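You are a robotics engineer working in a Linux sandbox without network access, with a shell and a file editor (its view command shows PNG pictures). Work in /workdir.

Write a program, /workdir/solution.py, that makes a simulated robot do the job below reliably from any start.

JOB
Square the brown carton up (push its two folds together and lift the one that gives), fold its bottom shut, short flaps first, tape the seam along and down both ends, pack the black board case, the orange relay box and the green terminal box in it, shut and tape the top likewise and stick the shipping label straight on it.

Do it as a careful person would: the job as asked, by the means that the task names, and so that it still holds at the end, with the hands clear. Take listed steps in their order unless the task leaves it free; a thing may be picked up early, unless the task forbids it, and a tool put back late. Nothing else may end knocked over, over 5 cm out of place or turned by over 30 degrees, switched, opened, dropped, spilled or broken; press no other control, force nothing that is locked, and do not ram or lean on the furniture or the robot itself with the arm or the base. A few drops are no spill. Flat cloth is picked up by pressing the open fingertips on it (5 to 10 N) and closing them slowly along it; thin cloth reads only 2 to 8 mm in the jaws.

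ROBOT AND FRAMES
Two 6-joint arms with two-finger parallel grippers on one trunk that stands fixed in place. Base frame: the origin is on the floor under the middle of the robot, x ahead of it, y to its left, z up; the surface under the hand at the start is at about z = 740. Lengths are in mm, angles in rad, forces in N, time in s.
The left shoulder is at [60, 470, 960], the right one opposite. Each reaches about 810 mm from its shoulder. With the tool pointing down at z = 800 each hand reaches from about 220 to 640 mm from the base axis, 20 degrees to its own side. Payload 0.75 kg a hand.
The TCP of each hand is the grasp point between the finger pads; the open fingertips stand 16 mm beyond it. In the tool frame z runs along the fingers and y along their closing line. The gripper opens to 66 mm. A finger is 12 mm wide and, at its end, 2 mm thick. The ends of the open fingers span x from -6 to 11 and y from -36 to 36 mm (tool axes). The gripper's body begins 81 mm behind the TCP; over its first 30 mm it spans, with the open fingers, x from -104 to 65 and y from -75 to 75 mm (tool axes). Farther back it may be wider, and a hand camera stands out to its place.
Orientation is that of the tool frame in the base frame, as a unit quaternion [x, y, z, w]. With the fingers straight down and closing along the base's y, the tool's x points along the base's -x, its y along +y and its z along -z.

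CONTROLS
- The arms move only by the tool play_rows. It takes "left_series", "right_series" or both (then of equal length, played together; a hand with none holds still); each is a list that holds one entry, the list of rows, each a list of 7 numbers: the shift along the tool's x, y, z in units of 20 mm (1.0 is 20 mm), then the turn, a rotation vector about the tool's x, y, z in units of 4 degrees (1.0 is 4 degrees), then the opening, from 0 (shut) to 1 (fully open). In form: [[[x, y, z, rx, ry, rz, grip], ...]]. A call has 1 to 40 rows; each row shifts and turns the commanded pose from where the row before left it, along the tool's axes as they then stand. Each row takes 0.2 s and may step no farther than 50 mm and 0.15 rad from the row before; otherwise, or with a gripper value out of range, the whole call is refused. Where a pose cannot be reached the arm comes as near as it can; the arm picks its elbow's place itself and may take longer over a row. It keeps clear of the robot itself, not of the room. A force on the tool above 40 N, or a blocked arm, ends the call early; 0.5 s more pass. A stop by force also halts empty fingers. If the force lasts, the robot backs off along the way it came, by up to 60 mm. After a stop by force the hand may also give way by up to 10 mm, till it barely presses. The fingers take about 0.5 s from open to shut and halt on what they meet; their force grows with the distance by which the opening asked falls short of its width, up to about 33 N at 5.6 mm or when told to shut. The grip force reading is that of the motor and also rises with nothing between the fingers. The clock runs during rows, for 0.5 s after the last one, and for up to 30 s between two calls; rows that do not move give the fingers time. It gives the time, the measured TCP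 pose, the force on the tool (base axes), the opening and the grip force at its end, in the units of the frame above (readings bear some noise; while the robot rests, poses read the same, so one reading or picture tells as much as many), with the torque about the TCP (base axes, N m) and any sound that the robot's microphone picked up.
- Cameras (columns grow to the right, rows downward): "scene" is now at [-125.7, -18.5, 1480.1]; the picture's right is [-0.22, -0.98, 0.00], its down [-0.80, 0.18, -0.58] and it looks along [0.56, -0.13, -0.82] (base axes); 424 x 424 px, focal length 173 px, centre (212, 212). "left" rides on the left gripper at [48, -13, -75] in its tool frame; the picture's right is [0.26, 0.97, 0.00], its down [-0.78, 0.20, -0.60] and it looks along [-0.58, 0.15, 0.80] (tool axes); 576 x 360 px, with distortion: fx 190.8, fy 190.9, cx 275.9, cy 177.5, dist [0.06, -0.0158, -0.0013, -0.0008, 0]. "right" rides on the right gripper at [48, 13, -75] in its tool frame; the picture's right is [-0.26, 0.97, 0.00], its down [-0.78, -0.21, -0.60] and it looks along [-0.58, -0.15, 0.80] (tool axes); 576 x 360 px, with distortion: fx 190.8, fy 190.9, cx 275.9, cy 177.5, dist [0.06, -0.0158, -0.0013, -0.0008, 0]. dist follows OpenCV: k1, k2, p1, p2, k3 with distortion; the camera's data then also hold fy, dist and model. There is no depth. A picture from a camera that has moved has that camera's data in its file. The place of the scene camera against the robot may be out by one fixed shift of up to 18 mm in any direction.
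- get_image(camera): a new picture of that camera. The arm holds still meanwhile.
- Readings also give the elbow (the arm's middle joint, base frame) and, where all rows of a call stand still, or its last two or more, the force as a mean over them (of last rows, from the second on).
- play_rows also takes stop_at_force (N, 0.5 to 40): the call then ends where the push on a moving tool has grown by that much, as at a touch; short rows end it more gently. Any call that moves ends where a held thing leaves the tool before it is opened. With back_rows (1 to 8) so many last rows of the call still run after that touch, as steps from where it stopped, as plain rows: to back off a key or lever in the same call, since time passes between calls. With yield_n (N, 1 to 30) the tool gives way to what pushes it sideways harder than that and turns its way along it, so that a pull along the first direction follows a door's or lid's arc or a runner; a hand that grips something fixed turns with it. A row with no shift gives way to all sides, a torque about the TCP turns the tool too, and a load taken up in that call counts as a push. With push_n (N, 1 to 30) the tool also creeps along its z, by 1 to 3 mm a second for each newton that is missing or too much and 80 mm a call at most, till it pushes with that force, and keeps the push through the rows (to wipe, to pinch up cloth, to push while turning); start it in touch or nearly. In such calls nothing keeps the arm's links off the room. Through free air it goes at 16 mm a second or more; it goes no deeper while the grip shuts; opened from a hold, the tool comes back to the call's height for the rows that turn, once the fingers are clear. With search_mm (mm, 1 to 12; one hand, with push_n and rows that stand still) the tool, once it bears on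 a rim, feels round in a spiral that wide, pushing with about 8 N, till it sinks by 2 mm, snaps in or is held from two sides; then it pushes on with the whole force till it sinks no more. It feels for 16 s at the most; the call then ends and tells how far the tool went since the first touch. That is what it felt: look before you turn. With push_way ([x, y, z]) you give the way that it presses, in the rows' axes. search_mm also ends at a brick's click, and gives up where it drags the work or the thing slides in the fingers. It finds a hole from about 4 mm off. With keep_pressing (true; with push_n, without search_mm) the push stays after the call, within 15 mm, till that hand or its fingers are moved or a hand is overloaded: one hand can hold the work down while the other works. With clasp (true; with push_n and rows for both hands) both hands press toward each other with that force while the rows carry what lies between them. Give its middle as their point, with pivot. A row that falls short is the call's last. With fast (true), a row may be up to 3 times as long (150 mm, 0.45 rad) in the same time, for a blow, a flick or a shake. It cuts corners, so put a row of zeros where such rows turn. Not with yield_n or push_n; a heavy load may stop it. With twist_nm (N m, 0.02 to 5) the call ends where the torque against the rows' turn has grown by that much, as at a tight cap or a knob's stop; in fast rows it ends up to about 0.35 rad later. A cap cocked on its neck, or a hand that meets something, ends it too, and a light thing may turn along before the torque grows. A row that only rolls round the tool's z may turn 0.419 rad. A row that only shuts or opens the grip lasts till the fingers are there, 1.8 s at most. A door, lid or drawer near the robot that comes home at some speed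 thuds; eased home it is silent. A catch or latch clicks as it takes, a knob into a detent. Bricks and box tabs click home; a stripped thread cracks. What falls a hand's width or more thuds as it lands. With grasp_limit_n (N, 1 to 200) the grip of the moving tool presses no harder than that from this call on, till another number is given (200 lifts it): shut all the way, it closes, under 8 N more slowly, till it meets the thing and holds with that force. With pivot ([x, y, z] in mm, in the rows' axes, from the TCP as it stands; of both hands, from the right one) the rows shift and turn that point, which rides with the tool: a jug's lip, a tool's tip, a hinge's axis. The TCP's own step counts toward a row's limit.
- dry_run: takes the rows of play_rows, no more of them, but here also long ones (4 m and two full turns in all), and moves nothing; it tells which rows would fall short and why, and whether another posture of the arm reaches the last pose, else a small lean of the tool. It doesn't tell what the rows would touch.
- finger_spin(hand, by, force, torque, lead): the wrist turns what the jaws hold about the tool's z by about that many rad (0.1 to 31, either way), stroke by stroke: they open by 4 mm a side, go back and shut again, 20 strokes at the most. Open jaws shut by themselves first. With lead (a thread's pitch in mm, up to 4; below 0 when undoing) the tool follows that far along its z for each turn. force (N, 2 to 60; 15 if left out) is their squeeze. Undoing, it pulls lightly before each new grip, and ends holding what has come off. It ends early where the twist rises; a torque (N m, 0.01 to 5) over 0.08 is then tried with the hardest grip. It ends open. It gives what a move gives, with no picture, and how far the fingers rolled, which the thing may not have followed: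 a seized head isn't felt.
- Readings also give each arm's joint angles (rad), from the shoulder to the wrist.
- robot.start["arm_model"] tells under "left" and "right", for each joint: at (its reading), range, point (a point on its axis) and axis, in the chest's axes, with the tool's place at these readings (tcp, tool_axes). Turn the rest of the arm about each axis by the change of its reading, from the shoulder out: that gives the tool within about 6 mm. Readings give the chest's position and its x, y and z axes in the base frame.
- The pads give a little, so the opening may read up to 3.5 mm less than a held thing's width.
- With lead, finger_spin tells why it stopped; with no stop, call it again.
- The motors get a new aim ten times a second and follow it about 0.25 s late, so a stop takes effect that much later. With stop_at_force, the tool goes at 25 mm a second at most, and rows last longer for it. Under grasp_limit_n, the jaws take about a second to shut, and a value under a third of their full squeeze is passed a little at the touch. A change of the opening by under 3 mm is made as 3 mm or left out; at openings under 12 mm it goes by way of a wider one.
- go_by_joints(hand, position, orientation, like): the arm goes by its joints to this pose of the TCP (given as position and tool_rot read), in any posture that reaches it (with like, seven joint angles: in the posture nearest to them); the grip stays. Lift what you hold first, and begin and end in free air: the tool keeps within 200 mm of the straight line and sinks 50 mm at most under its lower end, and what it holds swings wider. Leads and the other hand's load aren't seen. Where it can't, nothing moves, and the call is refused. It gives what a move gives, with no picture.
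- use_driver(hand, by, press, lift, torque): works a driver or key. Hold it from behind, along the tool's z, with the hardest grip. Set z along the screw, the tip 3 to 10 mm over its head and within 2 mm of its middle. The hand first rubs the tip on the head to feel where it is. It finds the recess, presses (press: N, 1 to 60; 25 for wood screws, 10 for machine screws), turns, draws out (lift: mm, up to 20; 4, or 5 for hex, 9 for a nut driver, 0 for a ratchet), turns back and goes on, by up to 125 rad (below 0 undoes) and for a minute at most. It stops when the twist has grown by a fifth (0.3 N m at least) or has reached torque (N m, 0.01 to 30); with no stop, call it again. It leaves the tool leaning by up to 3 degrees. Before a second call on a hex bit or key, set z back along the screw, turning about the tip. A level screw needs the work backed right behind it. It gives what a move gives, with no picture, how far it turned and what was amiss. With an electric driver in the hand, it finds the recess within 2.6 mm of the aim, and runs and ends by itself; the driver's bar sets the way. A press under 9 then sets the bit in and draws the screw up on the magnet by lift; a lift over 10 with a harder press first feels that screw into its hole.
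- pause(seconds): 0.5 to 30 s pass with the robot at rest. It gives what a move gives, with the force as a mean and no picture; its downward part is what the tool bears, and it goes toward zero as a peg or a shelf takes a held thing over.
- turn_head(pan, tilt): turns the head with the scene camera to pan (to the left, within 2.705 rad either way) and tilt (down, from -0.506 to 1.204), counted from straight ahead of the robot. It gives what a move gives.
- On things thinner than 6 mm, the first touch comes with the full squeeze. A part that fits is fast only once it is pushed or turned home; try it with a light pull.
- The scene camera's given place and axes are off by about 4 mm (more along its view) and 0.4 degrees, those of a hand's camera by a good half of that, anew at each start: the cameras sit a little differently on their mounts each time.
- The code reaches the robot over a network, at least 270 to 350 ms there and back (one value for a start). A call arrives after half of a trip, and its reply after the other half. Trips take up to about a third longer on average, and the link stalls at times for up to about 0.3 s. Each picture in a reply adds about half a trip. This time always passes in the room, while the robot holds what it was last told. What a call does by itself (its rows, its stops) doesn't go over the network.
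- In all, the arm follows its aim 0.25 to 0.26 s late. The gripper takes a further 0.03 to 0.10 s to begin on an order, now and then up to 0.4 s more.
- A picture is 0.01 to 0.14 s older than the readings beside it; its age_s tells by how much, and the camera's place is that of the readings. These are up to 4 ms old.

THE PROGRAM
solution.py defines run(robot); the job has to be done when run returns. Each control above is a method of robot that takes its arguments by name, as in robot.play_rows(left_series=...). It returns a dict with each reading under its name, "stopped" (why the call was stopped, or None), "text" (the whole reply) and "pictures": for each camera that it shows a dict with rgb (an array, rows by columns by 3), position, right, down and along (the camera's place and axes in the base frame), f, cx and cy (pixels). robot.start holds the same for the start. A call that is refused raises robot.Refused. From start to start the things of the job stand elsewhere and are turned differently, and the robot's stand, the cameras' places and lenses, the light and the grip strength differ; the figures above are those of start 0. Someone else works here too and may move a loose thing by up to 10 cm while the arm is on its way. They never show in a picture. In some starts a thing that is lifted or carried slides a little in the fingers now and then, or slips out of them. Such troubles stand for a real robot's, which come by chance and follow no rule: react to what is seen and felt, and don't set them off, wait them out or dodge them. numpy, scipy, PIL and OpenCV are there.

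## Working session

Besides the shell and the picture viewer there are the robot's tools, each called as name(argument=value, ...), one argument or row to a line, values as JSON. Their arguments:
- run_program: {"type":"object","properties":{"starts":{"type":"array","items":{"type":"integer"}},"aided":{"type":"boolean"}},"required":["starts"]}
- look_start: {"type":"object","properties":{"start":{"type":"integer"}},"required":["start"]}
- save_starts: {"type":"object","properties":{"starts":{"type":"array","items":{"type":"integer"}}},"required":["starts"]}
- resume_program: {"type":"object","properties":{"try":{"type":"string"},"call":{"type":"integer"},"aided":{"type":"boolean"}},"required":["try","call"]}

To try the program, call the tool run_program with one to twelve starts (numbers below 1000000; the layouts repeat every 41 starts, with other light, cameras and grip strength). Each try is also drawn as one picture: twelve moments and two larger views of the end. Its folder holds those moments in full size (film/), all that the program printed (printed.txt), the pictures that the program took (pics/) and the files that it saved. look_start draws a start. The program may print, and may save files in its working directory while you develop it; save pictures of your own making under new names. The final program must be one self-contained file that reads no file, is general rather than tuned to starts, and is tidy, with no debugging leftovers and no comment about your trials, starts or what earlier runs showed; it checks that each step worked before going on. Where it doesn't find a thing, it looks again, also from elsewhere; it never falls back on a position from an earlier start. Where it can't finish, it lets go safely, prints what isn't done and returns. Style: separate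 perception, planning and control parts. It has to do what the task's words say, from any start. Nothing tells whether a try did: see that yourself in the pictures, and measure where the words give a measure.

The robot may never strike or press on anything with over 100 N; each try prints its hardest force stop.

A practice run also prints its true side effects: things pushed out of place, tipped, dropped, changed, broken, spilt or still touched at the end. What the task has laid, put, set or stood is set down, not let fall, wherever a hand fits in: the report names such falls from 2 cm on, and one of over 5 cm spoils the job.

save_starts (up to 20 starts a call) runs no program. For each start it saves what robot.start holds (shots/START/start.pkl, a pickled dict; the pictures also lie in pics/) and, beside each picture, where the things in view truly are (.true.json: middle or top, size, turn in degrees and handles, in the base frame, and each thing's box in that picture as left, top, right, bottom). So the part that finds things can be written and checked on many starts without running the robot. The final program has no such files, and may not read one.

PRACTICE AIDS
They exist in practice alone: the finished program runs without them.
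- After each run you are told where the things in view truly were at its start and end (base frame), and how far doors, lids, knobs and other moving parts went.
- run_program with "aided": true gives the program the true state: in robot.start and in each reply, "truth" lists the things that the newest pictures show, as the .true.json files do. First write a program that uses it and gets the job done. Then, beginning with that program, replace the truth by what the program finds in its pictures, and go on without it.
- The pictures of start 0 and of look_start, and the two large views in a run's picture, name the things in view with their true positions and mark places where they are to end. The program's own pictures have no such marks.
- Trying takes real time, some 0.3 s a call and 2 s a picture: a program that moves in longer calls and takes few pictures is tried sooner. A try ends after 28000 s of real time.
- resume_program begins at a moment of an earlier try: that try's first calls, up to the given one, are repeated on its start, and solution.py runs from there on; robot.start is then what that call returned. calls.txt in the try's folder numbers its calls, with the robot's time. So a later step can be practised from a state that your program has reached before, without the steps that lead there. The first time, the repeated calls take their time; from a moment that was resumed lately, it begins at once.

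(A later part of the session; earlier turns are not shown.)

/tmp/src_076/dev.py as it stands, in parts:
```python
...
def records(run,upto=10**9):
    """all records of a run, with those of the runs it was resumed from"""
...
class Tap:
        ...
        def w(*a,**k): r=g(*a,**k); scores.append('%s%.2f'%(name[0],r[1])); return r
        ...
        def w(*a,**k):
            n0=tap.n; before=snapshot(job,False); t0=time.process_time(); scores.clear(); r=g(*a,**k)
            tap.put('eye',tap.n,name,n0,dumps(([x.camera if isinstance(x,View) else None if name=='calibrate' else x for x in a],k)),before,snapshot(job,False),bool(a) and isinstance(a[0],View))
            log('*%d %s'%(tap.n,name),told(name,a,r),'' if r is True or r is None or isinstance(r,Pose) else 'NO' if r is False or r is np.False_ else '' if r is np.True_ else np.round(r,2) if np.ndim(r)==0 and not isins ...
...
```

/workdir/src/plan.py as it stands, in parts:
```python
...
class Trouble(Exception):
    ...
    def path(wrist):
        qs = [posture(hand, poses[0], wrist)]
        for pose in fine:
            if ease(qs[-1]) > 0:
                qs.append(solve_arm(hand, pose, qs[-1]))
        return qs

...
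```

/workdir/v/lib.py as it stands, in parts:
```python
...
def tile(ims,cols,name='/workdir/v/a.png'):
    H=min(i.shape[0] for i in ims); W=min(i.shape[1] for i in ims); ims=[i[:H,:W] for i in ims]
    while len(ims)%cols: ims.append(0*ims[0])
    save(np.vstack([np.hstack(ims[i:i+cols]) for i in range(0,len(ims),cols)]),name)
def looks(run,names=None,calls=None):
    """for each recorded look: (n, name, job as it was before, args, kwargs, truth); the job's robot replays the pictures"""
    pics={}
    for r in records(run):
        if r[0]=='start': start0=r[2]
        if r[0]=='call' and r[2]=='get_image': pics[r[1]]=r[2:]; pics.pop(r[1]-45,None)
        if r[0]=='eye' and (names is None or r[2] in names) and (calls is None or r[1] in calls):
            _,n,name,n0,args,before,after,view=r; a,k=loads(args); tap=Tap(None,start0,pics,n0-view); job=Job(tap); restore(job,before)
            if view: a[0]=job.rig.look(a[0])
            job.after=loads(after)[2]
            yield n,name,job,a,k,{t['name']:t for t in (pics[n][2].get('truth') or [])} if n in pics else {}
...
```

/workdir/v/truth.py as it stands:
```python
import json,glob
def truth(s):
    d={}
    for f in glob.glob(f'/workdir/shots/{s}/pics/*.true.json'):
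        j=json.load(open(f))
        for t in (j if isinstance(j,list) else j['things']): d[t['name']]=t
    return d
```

```bash
cd /workdir && ./lg 79_13 2>/dev/null | grep -v "auto pic" | awk '/^@12/,/^@13/' | cut -c1-170 | head -120
```

```text
@12 tape its top (#622, 1457 s, cpu 53)
#623 scene
*623 thing tape(456 -657 -7) s0.91 f0.92
#624 scene
*624 thing tape(456 -657 -7) s0.91 f0.91
#625 R(384 -285 927) e(-1 2 2)0
#626 R(484 -511 1217) e(-0 1 1)0
#627 J R(471 -511 1374) e(-13 1 158)46
#628 R(397 -682 833) e(-0 -0 3)1
#629 R(396 -681 829) e(-1 0 -2)0
#630 R(398 -681 831) e(1 0 0)0
#631 right
*631 closely tape(455 -656 -6) err(-6 -1 -0) f0.71
#632 R(399 -682 832) e(2 -1 1)0
#633 R(400 -669 768) e(1 -0 -2)0
#634 R(396 -669 769) e(-2 0 -1)0
#635 R(401 -669 773) e(2 0 3)1
#636 R(398 -670 768) e(-0 -1 -1)0
#637 R(399 -669 760) e(-0 -2 -2)0
#638 R(399 -668 759) e(0 -1 -3)0 g20.8 |gun (461 -658 772) y-6 t5
#639 R(478 -632 875) e(1 -1 -0)1 F(5 -6 -9) g20.8
#640 R(485 -360 1092) e(2 -1 0)1 F(11 -1 -8) g20.8
#641 scene
*641 carton up (388 -184 -64) a90 (90 90 90 90) err(1 0 -0 -0) a90 f0.99
#642 L(351 -136 856) e(-11 -6 -0)1 F(-5 7 26) R(413 -209 1063) e(1 2 3)1 F(1 1 2) g20.8 |carton (456 -151 790) y-64 t90
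#643 right
#644 scene
#645 left
*645 gun_grip (6 0 -3)(-1 -2 -0) f0.73
#646 scene
*646 carton up (388 -184 -64) a90 (90 90 90 90) f0.99
#647 L(351 -136 856) e(-11 -6 -0)1 F(-5 6 26) R(415 -208 1063) e(1 1 -2)1 F(2 1 -14) g20.8
#648 R(413 -209 1065) e(-1 0 -0)0 F(6 8 -8) g20.8
!#649 L(351 -136 856) e(-11 -6 -0)1 F(-4 4 26) R(412 -207 1055) e(-1 2 2)1 F(-2 0 10) g20.8 heard: rip
!#650 L(351 -136 856) e(-10 -6 -1)1 F(-6 10 28) R(405 -187 1045) e(3 -3 -1)2 F(-3 -4 5) g20.8 heard: rip
!#651 L(351 -136 856) e(-10 -6 -0)1 F(-6 8 26) R(414 -209 1045) e(2 -3 -0)2 F(3 6 1) g20.8 heard: rip
#652 L(351 -136 855) e(-10 -6 -1)1 F(-4 2 26) R(502 -394 1020) e(-35 71 92)29 F(-7 2 -1) g20.8
#653 L(352 -135 855) e(-10 -6 -1)1 F(-3 1 26) R(537 -465 933) e(1 0 5)3 F(-6 2 1) g20.8
#654 right
#655 scene
#656 left
*656 gun_grip (2 0 -2)(-1 -1 0) f0.69
#657 scene
*657 carton up (389 -184 -64) a91 (90 90 90 90) f0.86
#658 L(352 -135 855) e(-10 -6 -1)1 F(-4 2 24) R(535 -463 931) e(1 0 5)3 F(2 -1 0) g20.8
#659 R(533 -462 926) e(-1 1 0)1 F(2 -1 -0) g20.8
!#660 L(351 -136 855) e(-10 -6 -1)1 F(-8 10 25) R(527 -451 923) e(-1 -1 -1)2 F(4 -8 1) g21.1 heard: rip
!#661 L(351 -136 855) e(-10 -6 -1)1 F(-9 8 25) R(528 -449 901) e(-1 1 -2)3 F(-2 -6 3) g21.1 heard: rip
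!#662 L(352 -136 856) e(-10 -7 0)1 F(-7 11 24) R(528 -448 888) e(-0 2 -2)3 F(-1 -6 3) g21.1 heard: snap, rip
#663 L(351 -136 855) e(-11 -6 -1)1 F(-3 1 24) R(478 -343 1046) e(8 -15 -6)5 F(11 -0 -10) g20.8
#664 L(351 -136 855) e(-11 -6 -1)1 F(-3 1 24) R(471 -328 1051) e(2 -1 -2)1 F(10 1 -10) g20.8
#665 right
#666 scene
#667 left
*667 gun_grip (3 0 -2)(-2 -2 -1) f0.75
#668 scene
*668 carton up (389 -184 -64) a91 (90 90 90 90) f0.99
#669 L(351 -136 855) e(-11 -6 -1)1 F(-3 0 24) R(470 -329 1050) e(0 -2 -3)1 F(2 -0 -13) g20.8
#670 R(470 -327 1054) e(0 0 1)1 F(2 -1 -13) g20.8
#671 R(470 -326 1056) e(-0 1 3)1 F(-8 -1 -1) g20.8
#672 R(469 -327 1053) e(-1 0 -1)0 F(2 0 -2) g20.8
!#673 L(351 -136 855) e(-11 -6 -1)1 F(-2 0 22) R(472 -330 1042) e(2 -3 1)3 F(0 0 11) g20.8 heard: snap, rip
!#674 L(352 -136 856) e(-10 -6 -1)1 F(-7 10 21) R(469 -324 1031) e(-4 9 -3)2 F(0 -1 8) g20.8 heard: rip
!#675 L(352 -136 856) e(-10 -6 0)1 F(-7 10 22) R(455 -297 1032) e(-4 7 -0)2 F(5 -1 2) g20.8 heard: rip
!#676 L(352 -136 855) e(-10 -6 -1)1 F(-6 9 23) R(440 -269 1031) e(-5 6 -1)2 F(-2 -6 6) g20.8 heard: rip, rip
!#677 L(352 -136 856) e(-10 -7 -0)1 F(-6 8 24) R(433 -246 1033) e(1 0 2)1 F(1 -6 10) g20.8 heard: rip
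#678 L(330 -88 909) e(0 -0 0)0
#679 scene
*679 carton up (387 -181 -64) a90 (90 90 90 90) f0.99
#680 L(331 -87 910) e(1 1 1)0
#681 L(413 -89 882) e(0 2 -2)1
#682 L(415 -92 885) e(2 -1 1)0
#683 L(411 -92 884) e(-2 -1 0)0
#684 L(415 -91 885) e(2 0 0)1
#685 L(413 -90 855) e(0 1 1)0
#686 L(416 -91 853) e(3 -0 -1)1 F(1 -2 28)
#687 L(413 -93 853) e(-0 -2 -1)1 F(-10 10 27) R(418 -218 1034) e(1 -0 1)0 F(2 -9 9) g20.8
#688 L(413 -93 853) e(-0 -2 -1)1 F(-10 9 27) R(405 -192 1034) e(1 0 0)1 F(1 -9 8) g20.8
!#689 L(413 -93 853) e(0 -2 -1)1 F(-8 6 27) R(390 -166 1031) e(-5 4 -3)1 F(0 -6 6) g20.5 heard: snap
#690 L(414 -94 854) e(0 -3 -1)1 F(-7 8 27) R(376 -146 1022) e(-13 14 -10)3 F(-3 -3 0) g20.8
#694 L(415 -93 854) e(2 -2 -0)1 F(-2 1 27) R(427 -238 1043) e(0 1 -2)1 F(6 6 -7) g20.5 |carton (455 -148 790) y-64 t90
#695 right
#696 scene
#697 left
*697 gun_grip (0 0 -3)(1 1 0) f0.67
#698 scene
*698 carton up (387 -181 -65) a90 (90 90 90 90) err(1 1 -0 -1) a90 f0.98
#699 L(415 -93 854) e(2 -2 -0)1 F(0 0 27) R(427 -238 1044) e(-0 0 2)1 F(-0 1 2) g20.5
!#700 R(427 -238 1044) e(-0 0 2)1 F(0 1 5) g20.5 heard: rip
#701 R(429 -240 1043) e(1 -1 1)1 F(-2 0 1) g20.8
#702 R(430 -240 1042) e(2 -2 0)1 F(2 -2 1) g20.8
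!#703 L(415 -93 853) e(2 -2 -2)1 F(-2 -0 28) R(431 -243 1031) e(4 -4 1)2 F(2 0 15) g23.1 heard: rip
#704 L(414 -94 853) e(0 -3 -2)1 F(-5 4 27) R(431 -244 1028) e(1 -0 5)1 F(4 -4 18) g21.4
#705 L(414 -94 853) e(0 -3 -1)1 F(-4 4 28) R(419 -217 1031) e(2 1 4)1 F(2 -10 16) g21.1
#706 L(414 -94 853) e(1 -3 -1)1 F(-4 5 27) R(407 -192 1033) e(2 0 3)1 F(2 -9 15) g20.8
#707 L(414 -94 853) e(1 -3 -1)1 F(-5 5 28) R(393 -168 1030) e(-2 3 -2)1 F(1 -8 10) g20.8
#708 L(414 -94 853) e(1 -3 -1)1 F(-5 4 28) R(392 -160 1031) e(2 0 1)2 F(2 -9 14) g20.8
!#709 L(415 -93 853) e(2 -2 -1)1 F(-7 5 29) R(297 30 1011) e(32 -71 80)27 F(-1 -10 -2) g20.5 heard: snap
#710 L(416 -93 853) e(3 -2 -1)1 F(-6 5 29) R(263 101 927) e(-2 -0 -3)1 F(1 -12 1) g20.5
#711 right
#712 scene
#713 left
*713 gun_grip (-2 -1 2)(-2 6 1) f0.70
#714 scene
*714 carton up (386 -181 -64) a90 (90 90 90 90) err(-0 1 -0 0) a90 f0.97
#715 L(416 -93 853) e(3 -2 -1)1 F(-4 3 28) R(256 97 923) e(-3 0 -6)1 F(0 12 -12) g20.5
#716 R(259 96 929) e(0 0 0)0 F(-0 11 -12) g20.5
!#717 L(419 -91 854) e(6 -0 -0)1 F(-2 0 29) R(267 84 928) e(2 -0 1)2 F(-3 14 -9) g21.1 heard: rip
#718 L(418 -91 854) e(5 0 -0)1 F(-2 2 30) R(269 80 914) e(2 -1 -1)1 F(-4 4 2) g21.1
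!#719 L(418 -91 854) e(5 0 -0)1 F(-2 0 30) R(273 73 907) e(4 -2 -1)1 F(-3 7 0) g21.1 heard: rip, snap, rip
!#720 L(419 -92 854) e(5 -1 -1)1 F(2 -2 28) R(308 -1 1084) e(-48 101 -20)6 F(1 12 -9) g20.5 heard: rip, snap
#721 L(417 -92 854) e(4 -1 -1)1 F(2 -2 30) R(357 -101 1104) e(1 1 -1)2 F(3 11 -8) g20.5
#722 L(435 -29 890) e(2 -0 0)1
#723 R(475 -631 913) e(-2 0 -1)1 F(-6 7 -1) g20.5
#724 R(475 -631 872) e(-2 0 -3)1 F(-3 3 0) g20.5
#725 R(394 -671 767) e(-5 -4 -2)1 g20.5
#726 R(393 -671 767) e(-5 -4 -2)1
#727 R(394 -683 836) e(-3 -2 -1)2
#728 scene |gun (453 -662 769) y-4 t0
*728 carton up (387 -181 -64) a89 (90 90 90 90) err(1 1 -0 -0) a90 f0.99
```

```bash
cd /workdir && cat src/things.py src/carton.py && ls runs/079_start13 && cat /tmp/x1.py
```

```text
# ---------------------------------------------------------------- models: the other things
def block(low, high):
    """A block is the pose of its middle and half its size."""
    low, high = np.array(low, float), np.array(high, float)
    return Pose((low + high) / 2), (high - low) / 2


def disc(x, y, radius, low, high, count):
    """Blocks that together make an upright cylinder."""
    half = vec(radius, radius * np.tan(np.pi / 2 / count), (high - low) / 2)
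    return [(Pose((x, y, (low + high) / 2), rot(Z, 180 * k / count)), half) for k in range(count)]


def placed(pose, blocks):
    return [(pose @ place, half) for place, half in blocks]


def lattice(*ranges):
    return np.array(list(itertools.product(*(np.linspace(*r) for r in ranges))))


def points_on(blocks, spacing=40):
    return np.vstack([pose @ lattice(*((-h, h, int(2 * h / spacing) + 2) for h in half)) for pose, half in blocks])


class Shape:
    """A rigid thing: a few blocks that hold it, and its blocks by their paint. Its origin lies on the bench when it rests."""

    def __init__(self, name, period, hull, **parts):
        self.name, self.period, self.hull, self.parts = name, period, hull, parts
        self.size = np.ptp(points_on(hull), axis=0)

    def painted(self, pose):
        return {paint: placed(pose, blocks) for paint, blocks in self.parts.items()}


class Box(Shape):
    """A small box as it lies one way up; printed is the outward axis of its printed face, if that can show."""

    def __init__(self, name, paint, size, printed=None):
        self.paint, middle = paint, size[2] / 2 * Z
        body, face = [(Pose(middle), size / 2)], []
        if printed is not None:
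            face = [(Pose(middle + printed * size / 2), size * vec(0.43, 0.39, 0.39) * (1 - printed))]
        super().__init__(name, 360 if printed is Y else 180, body, **{paint: body}, print=face)


def ways_to_lie(name, paint, length, width, height):
    """A box's shapes: with its print up, as it ought to lie, and the others in which it may land from a fall."""
    flat, on_side = vec(length, width, height), vec(length, height, width)
    return [Box(name, paint, *lie) for lie in ((flat, Z), (flat,), (on_side, Y), (on_side,))]


BOXES = {name: ways_to_lie(name, *looks) for name, *looks in (
    ("black board case", "black", 120, 54, 26), ("orange relay box", "orange", 82, 50, 34), ("green terminal box", "green", 72, 46, 30))}
LABEL = Shape("shipping label", 180, [block((-57, -38, 0), (57, 38, 0))], white=[block((-57, -38, 0), (57, 38, 0))])
LABEL_ON_FEEDER = Pose((-27, 0, 74.5))         # x runs from the label's free end into the feeder
FEEDER = Shape("label feeder", 360, [block((-59, -60, 0), (59, 60, 75)), block((-86, -38, 55), (-59, 38, 75))],
               black=[block((-51, -59, 0), (56, 59, 72))], white=placed(LABEL_ON_FEEDER, LABEL.hull))
GUN = Shape("tape gun", 360, [block((-152, -28, 12), (-20, -5, 45)), block((-35, -45, 0), (93, 64, 56)),
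                              block((93, -63, 0), (154, 10, 56))],
            steel=[block((-35, -36, 0), (110, -15, 3)), block((95, -63, 0), (154, -30, 3))],
            tape=disc(39.4, 10.6, 53, 4.5, 53.5, 12), hub=disc(39.4, 10.6, 35, 54, 55, 4), roller=disc(141, -50, 13, 4.5, 53.5, 2),
            blue=[(Pose((-85, -16.4, 28.5)), vec(65, 11, 16) - cut) for cut in ((1, 3, 0), (1, 0, 3))])
ROLLER = vec(141, -50, 29)                     # the middle of the gun's roller
GUN_GRIP = Pose((-55, -17, 20), axes(-Z, x=X))  # the tool's pose on the gun
# ---------------------------------------------------------------- models: the carton
BENCH = 740.0                                  # height of the bench top
LENGTH, WIDTH, HEIGHT, BOARD, FLAP = 220.0, 150.0, 96.0, 3.2, 76.0
SUNK = 3.6                                     # a short flap's crease lies that much below a long flap's
FRONT, RIGHT, BACK, LEFT = range(4)
LYING, BOTTOM_UP, UPRIGHT = 0.0, HEIGHT / 2 + FLAP, (HEIGHT + BOARD) / 2       # standing, its middle is that high
OPEN_FLAPS, SHUT_FLAPS = (0.0,) * 4, (90.0,) * 4
WALL_AXES = np.column_stack([-X, Z, Y])


def resting(x, y, turn):
    return Pose((x, y, BENCH), rot(Z, turn))


def place_of(pose):
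    """x, y and turn of a pose."""
    return vec(*pose.p[:2], np.degrees(np.arctan2(pose.R[1, 0], pose.R[0, 0])))


@dataclasses.dataclass
class Carton:
    """The carton. Its pose lies in its middle: x to the right wall, y to the back wall, z to the upper flaps.

    Lying, it rests on its front wall, whose middle is the place, and its bottom flaps are the upper ones.
    angle is that of the front left corner. A flap's angle is 0 when open and 90 when shut."""
    place: np.ndarray
    stance: float = LYING
    angle: float = 2.0
    upper: tuple = OPEN_FLAPS

    def __post_init__(self):
        self.pose = resting(*self.place) @ Pose(self.stance * Z)
        if self.stance == LYING:
            self.pose = self.pose @ Pose(BOARD * Z, rot(X, 90)) @ Pose(WIDTH / 2 * rot(Z, self.angle)[:, 0])
        self.top = self.pose @ Pose(UPRIGHT * Z)

    def but(self, **changes):
        return dataclasses.replace(self, **changes)

    def wall(self, side):
        """The middle of a wall: x along its creases, y to its upper flap, z inward."""
        middle = WIDTH / 2 * rot(Z, self.angle)[:, 0] if side in (FRONT, BACK) else LENGTH / 2 * X
        heading = 180 * (side // 2) + self.angle * (side % 2)
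        return self.pose @ Pose(middle if side in (RIGHT, BACK) else -middle, rot(Z, heading) @ WALL_AXES) @ Pose(-BOARD / 2 * Z)

    def flap(self, side, fold, end=1):
        """The middle of the crease of an upper flap (end 1) or a lower one (-1), with the wall's axes folded along."""
        return self.wall(side) @ Pose(end * (HEIGHT / 2 - SUNK * (side % 2)) * Y, rot(X, end * fold))

    def blocks(self):
        """The twelve panels: wall, upper flap and lower flap of each side."""
        blocks = []
        for side, span in enumerate((LENGTH, WIDTH) * 2):
            blocks.append((self.wall(side), vec(span / 2, HEIGHT / 2 - SUNK * (side % 2), BOARD / 2)))
            for end, fold in ((1, self.upper[side]), (-1, 90 * (self.stance == UPRIGHT))):
                blocks.append((self.flap(side, fold, end) @ Pose(end * FLAP / 2 * Y), vec(span / 2 - 3, FLAP / 2, BOARD / 2)))
        return blocks

    def painted(self):
        return {"card": self.blocks()}
calls.pkl
calls.txt
film
film.png
log.txt
pics
printed.txt
solution.py

SNAP=lambda n,job: job.rig.arms['right'].push[2]<-4 and job.rig.robot.live and job.rig.robot.out and 'series' in str(job.rig.robot.reply.keys())+'series' and 'left_position' in job.rig.robot.reply
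_roll=Job.roll
def roll(self,legs):
    for leg in legs:
        _roll(self,[leg]); log('  rise %.1f'%self.rise, leg[-1][:2])
    if legs[-1][-1][0]==138: self.rig.robot.snap(); raise SystemExit
Job.roll=roll
```

```bash
cd /workdir && python3 v/show.py 079_start13 3 0.95 691:698 711:713 728 2>/dev/null
```

```text
[691, 692, 693, 695, 696, 697, 698, 711, 712, 713, 728]
```

View /workdir/v/a.png

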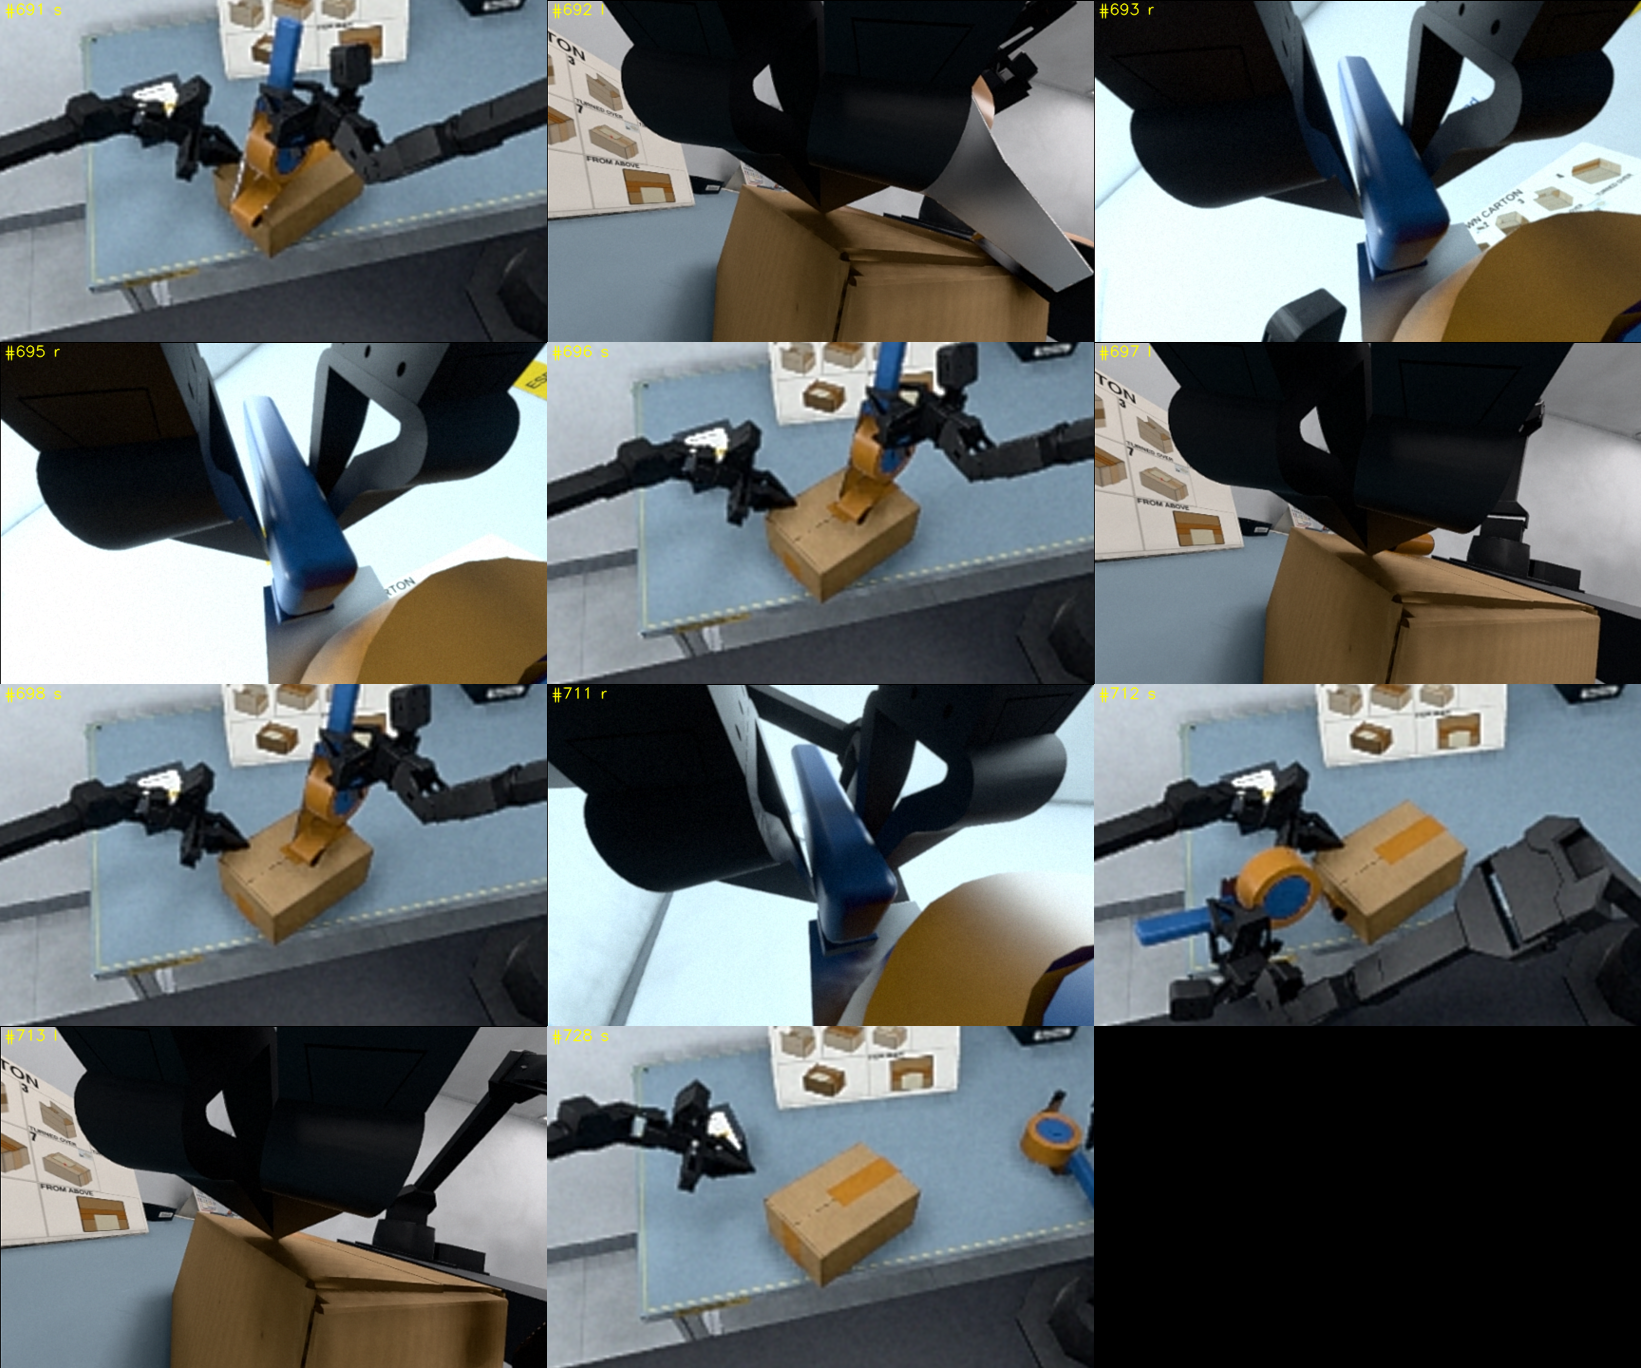

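```bash
cd /workdir && python3 - <<'E' 2>/dev/null
import sys; sys.path.insert(0,'/workdir/v')
from lib import *
ims=[]
for run,ns in (('079_start13',(692,697,713,667)),):
    for r in records(run):
        if r[0]=='call' and r[1] in ns and r[2]=='get_image':
            im=r[4]['pictures']['left']['rgb'][::-1,::-1]
            im=im[150:360,190:576]
            im=np.clip((im/255.)**0.7*255,0,255).astype(np.uint8)
            im=cv2.resize(im,None,fx=2.1,fy=2.1,interpolation=cv2.INTER_CUBIC); cv2.putText(im,str(r[1]),(4,14),0,.5,(255,255,0),1); ims.append(im)
tile(ims,2)
E
python3 - <<'E' 2>/dev/null
import sys; sys.path.insert(0,'/workdir/v')
from lib import *
for r in records('079_start13'):
    if r[0]=='call' and 676<=r[1]<=715:
        T={t['name']:t for t in r[4].get('truth') or []}
        print(r[1],r[2],{''.join(w[0] for w in n.split()[2:]):round(t['now'],1) for n,t in T.items() if 'now' in t and ('top' in n or 'wall' in n)}, [ (n,t) for n,t in T.items() if 'tape' in n and 'gun' not in n])
E
```

```text
676 play_rows {'ltf': 90.0, 'btf': 90.3, 'ftf': 90.3, 'lw': 89.6, 'bw': 90.4} []
677 play_rows {'ltf': 90.0, 'btf': 90.3, 'ftf': 90.3, 'lw': 89.6, 'bw': 90.4} []
678 play_rows {'ltf': 90.0, 'lw': 89.6, 'btf': 90.3, 'ftf': 90.3, 'bw': 90.4} []
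679 get_image {'ltf': 90.0, 'lw': 89.6, 'btf': 90.3, 'ftf': 90.3, 'bw': 90.4} []
680 play_rows {'ltf': 90.0, 'lw': 89.6, 'btf': 90.3, 'ftf': 90.3, 'bw': 90.4} []
681 play_rows {'ltf': 90.0, 'ftf': 90.3, 'lw': 89.6, 'btf': 90.3, 'bw': 90.4} []
682 play_rows {'ltf': 90.0, 'ftf': 90.3, 'lw': 89.6, 'btf': 90.3, 'bw': 90.4} []
683 play_rows {'ltf': 90.0, 'ftf': 90.3, 'lw': 89.6, 'btf': 90.3, 'bw': 90.4} []
684 play_rows {'ltf': 90.0, 'ftf': 90.3, 'lw': 89.6, 'btf': 90.3, 'bw': 90.4} []
685 play_rows {'ltf': 90.0, 'ftf': 90.3, 'lw': 89.6, 'btf': 90.3, 'bw': 90.4} []
686 play_rows {'ltf': 90.0, 'ftf': 90.3, 'lw': 89.6, 'btf': 90.3, 'bw': 90.4} []
687 play_rows {'ltf': 90.0, 'ftf': 90.3, 'lw': 89.6, 'btf': 90.3, 'bw': 90.4} []
688 play_rows {'ltf': 90.0, 'ftf': 90.3, 'lw': 89.6, 'btf': 90.3, 'bw': 90.4} []
689 play_rows {'ltf': 90.0, 'ftf': 90.3, 'lw': 89.6, 'btf': 90.3, 'bw': 90.4} []
690 play_rows {'ltf': 90.0, 'ftf': 90.3, 'lw': 89.6, 'btf': 90.3, 'bw': 90.4} []
691 get_image {'ltf': 90.0, 'ftf': 90.3, 'lw': 89.6, 'btf': 90.3, 'bw': 90.4} []
692 get_image {'ltf': 90.0, 'ftf': 90.3, 'lw': 89.6, 'btf': 90.3, 'bw': 90.4} []
693 get_image {'ltf': 90.0, 'ftf': 90.3, 'lw': 89.6, 'btf': 90.3, 'bw': 90.4} []
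694 play_rows {'ltf': 90.0, 'ftf': 90.3, 'lw': 89.6, 'btf': 90.3, 'bw': 90.4} []
695 get_image {'ltf': 90.0, 'ftf': 90.3, 'lw': 89.6, 'btf': 90.3, 'bw': 90.4} []
696 get_image {'ltf': 90.0, 'ftf': 90.3, 'lw': 89.6, 'btf': 90.3, 'bw': 90.4} []
697 get_image {'ltf': 90.0, 'ftf': 90.3, 'lw': 89.6, 'btf': 90.3, 'bw': 90.4} []
698 get_image {'ltf': 90.0, 'ftf': 90.3, 'lw': 89.6, 'btf': 90.3, 'bw': 90.4} []
699 play_rows {'ltf': 90.0, 'ftf': 90.3, 'lw': 89.6, 'btf': 90.3, 'bw': 90.4} []
700 play_rows {'ltf': 90.0, 'ftf': 90.3, 'lw': 89.6, 'btf': 90.3, 'bw': 90.4} []
701 play_rows {'ltf': 90.0, 'ftf': 90.3, 'lw': 89.6, 'btf': 90.3, 'bw': 90.4} []
702 play_rows {'ltf': 90.0, 'ftf': 90.3, 'lw': 89.6, 'btf': 90.3, 'bw': 90.4} []
703 play_rows {'ltf': 90.0, 'ftf': 90.3, 'lw': 89.6, 'btf': 90.3, 'bw': 90.4} []
704 play_rows {'ltf': 90.0, 'ftf': 90.3, 'lw': 89.6, 'btf': 90.3, 'bw': 90.4} []
705 play_rows {'ltf': 90.0, 'ftf': 90.3, 'lw': 89.5, 'btf': 90.3, 'bw': 90.5} []
706 play_rows {'ltf': 90.0, 'ftf': 90.3, 'lw': 89.5, 'btf': 90.3, 'bw': 90.5} []
707 play_rows {'ltf': 90.0, 'ftf': 90.3, 'lw': 89.5, 'btf': 90.3, 'bw': 90.5} []
708 play_rows {'ltf': 90.0, 'ftf': 90.3, 'lw': 89.5, 'btf': 90.3, 'bw': 90.5} []
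709 play_rows {'ltf': 90.0, 'ftf': 90.3, 'lw': 89.5, 'btf': 90.3, 'bw': 90.5} []
710 play_rows {'ltf': 90.0, 'ftf': 90.3, 'lw': 89.5, 'btf': 90.2, 'bw': 90.5} []
711 get_image {'ltf': 90.0, 'ftf': 90.3, 'lw': 89.5, 'btf': 90.2, 'bw': 90.5} []
712 get_image {'ltf': 90.0, 'ftf': 90.3, 'lw': 89.5, 'btf': 90.2, 'bw': 90.5} []
713 get_image {'ltf': 90.0, 'ftf': 90.3, 'lw': 89.5, 'btf': 90.2, 'bw': 90.5} []
714 get_image {'ltf': 90.0, 'ftf': 90.3, 'lw': 89.5, 'btf': 90.2, 'bw': 90.5} []
715 play_rows {'ltf': 90.0, 'ftf': 90.3, 'lw': 89.5, 'btf': 90.2, 'bw': 90.5} []
```

View /workdir/v/a.png

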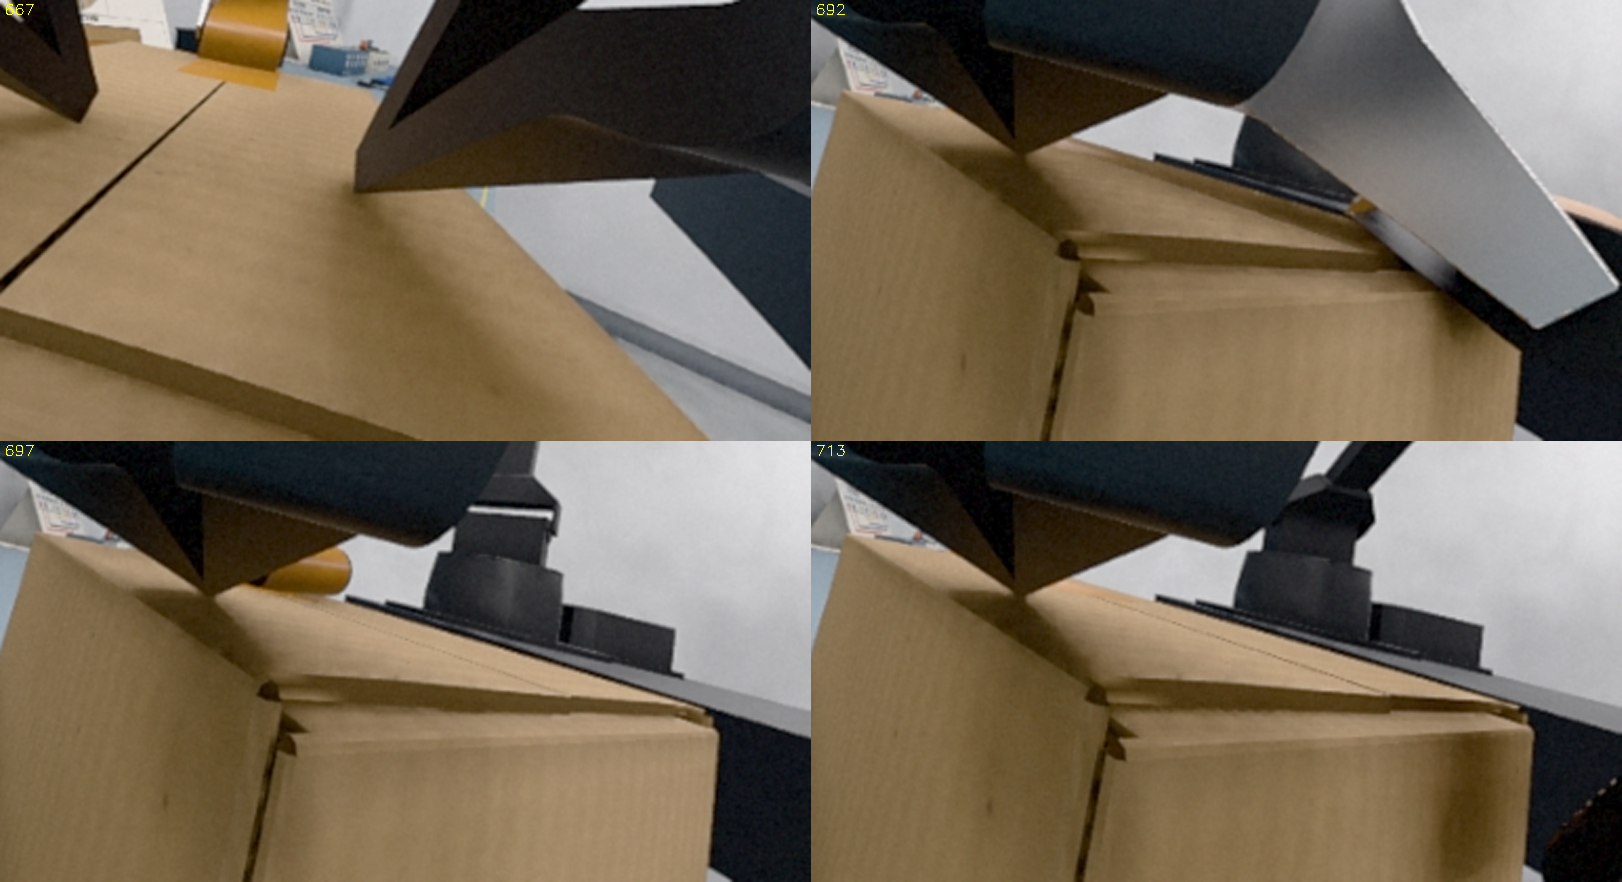

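```bash
cd /workdir && python3 - <<'E' 2>/dev/null
import sys; sys.path.insert(0,'/workdir/v')
from lib import *
for r in records('079_start13'):
    if r[0]=='call' and r[1] in (631,677,688,690):
        for t in r[4].get('truth') or []:
            if 'gun' in t['name'] or 'roll' in t['name']: print(r[1],t)
E
python3 v/show.py 079_start13 2 1.4 631 645 667 697 2>/dev/null; cat v/lib.py
```

```text
631 {'name': 'blue tape gun', 'centre': [461.0, -655.0, 769.0], 'size': [307.0, 125.0, 58.0], 'yaw': -6.0, 'tilt': 0, 'foot_top_z': [740.0, 798.0], 'handles': [[366.0, -662.0, 769.0]]}
677 {'name': 'blue tape gun', 'centre': [421.0, -253.0, 973.0], 'size': [307.0, 125.0, 58.0], 'yaw': 132.0, 'tilt': 86, 'foot_top_z': [806.0, 1139.0], 'handles': [[431.0, -259.0, 1067.0]]}
688 {'name': 'blue tape gun', 'centre': [393.0, -201.0, 975.0], 'size': [307.0, 125.0, 58.0], 'yaw': 138.0, 'tilt': 84, 'foot_top_z': [808.0, 1141.0], 'handles': [[405.0, -204.0, 1069.0]]}
690 {'name': 'blue tape gun', 'centre': [362.0, -154.0, 963.0], 'size': [307.0, 125.0, 58.0], 'yaw': 140.0, 'tilt': 84, 'foot_top_z': [796.0, 1130.0], 'handles': [[377.0, -159.0, 1057.0]]}
[631, 645, 667, 697]
import sys; sys.path.insert(0,'/workdir/v')
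from truth import truth
import pickle,glob,time,types
for _f in open('/workdir/src/ORDER').read().split()+['dev']: exec(compile(open('/workdir/src/%s.py'%_f).read(),_f,'exec'))
def save(im,n='/workdir/v/a.png'): cv2.imwrite(n,im[:,:,::-1])
def start(s): return pickle.load(open(f'/workdir/shots/{s}/start.pkl','rb'))
def overlay(v,painted,k=1.5,reach=4,spacing=6.):
    k=k*(3 if v.camera=='scene' else 1); im=cv2.resize(v.rgb.clip(0,255).astype(np.uint8),None,fx=k,fy=k,interpolation=cv2.INTER_CUBIC); px=lambda u:tuple(int(round(x)) for x in (u+.5)*k-.5)
    pts=[]
    for paint in painted:
        o=Outline(painted,paint,v.pose.p,v.hidden,spacing)
        if not len(o.points): continue
        pts.append(o.points)
        for u in v.project(o.points[(o.points-v.pose.p)@v.pose.R[:,2]>10]): cv2.circle(im,px(u),1,(255,0,0),-1)
        if len(PAINTS[paint])>1:
            uv,_,f,_=find_edges(v,v.pose,o,reach)
            for u in uv[f]: cv2.circle(im,px(u),1,(0,255,0),-1)
    if v.camera=='scene':
        k0=k/3; W,H=int(576*k0),int(360*k0); c=px(v.project(np.vstack(pts).mean(0))) if pts else (W,H); x=int(np.clip(c[0]-W//2,0,im.shape[1]-W)); y=int(np.clip(c[1]-H//2,0,im.shape[0]-H)); im=im[y:y+H,x:x+W]
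    return np.ascontiguousarray(im)
def tile(ims,cols,name='/workdir/v/a.png'):
    H=min(i.shape[0] for i in ims); W=min(i.shape[1] for i in ims); ims=[i[:H,:W] for i in ims]
    while len(ims)%cols: ims.append(0*ims[0])
    save(np.vstack([np.hstack(ims[i:i+cols]) for i in range(0,len(ims),cols)]),name)
def looks(run,names=None,calls=None):
    """for each recorded look: (n, name, job as it was before, args, kwargs, truth); the job's robot replays the pictures"""
    pics={}
    for r in records(run):
        if r[0]=='start': start0=r[2]
        if r[0]=='call' and r[2]=='get_image': pics[r[1]]=r[2:]; pics.pop(r[1]-45,None)
        if r[0]=='eye' and (names is None or r[2] in names) and (calls is None or r[1] in calls):
            _,n,name,n0,args,before,after,view=r; a,k=loads(args); tap=Tap(None,start0,pics,n0-view); job=Job(tap); restore(job,before)
            if view: a[0]=job.rig.look(a[0])
            job.after=loads(after)[2]
            yield n,name,job,a,k,{t['name']:t for t in (pics[n][2].get('truth') or [])} if n in pics else {}
__all__=[k for k in list(globals()) if not k.startswith('__')]
```

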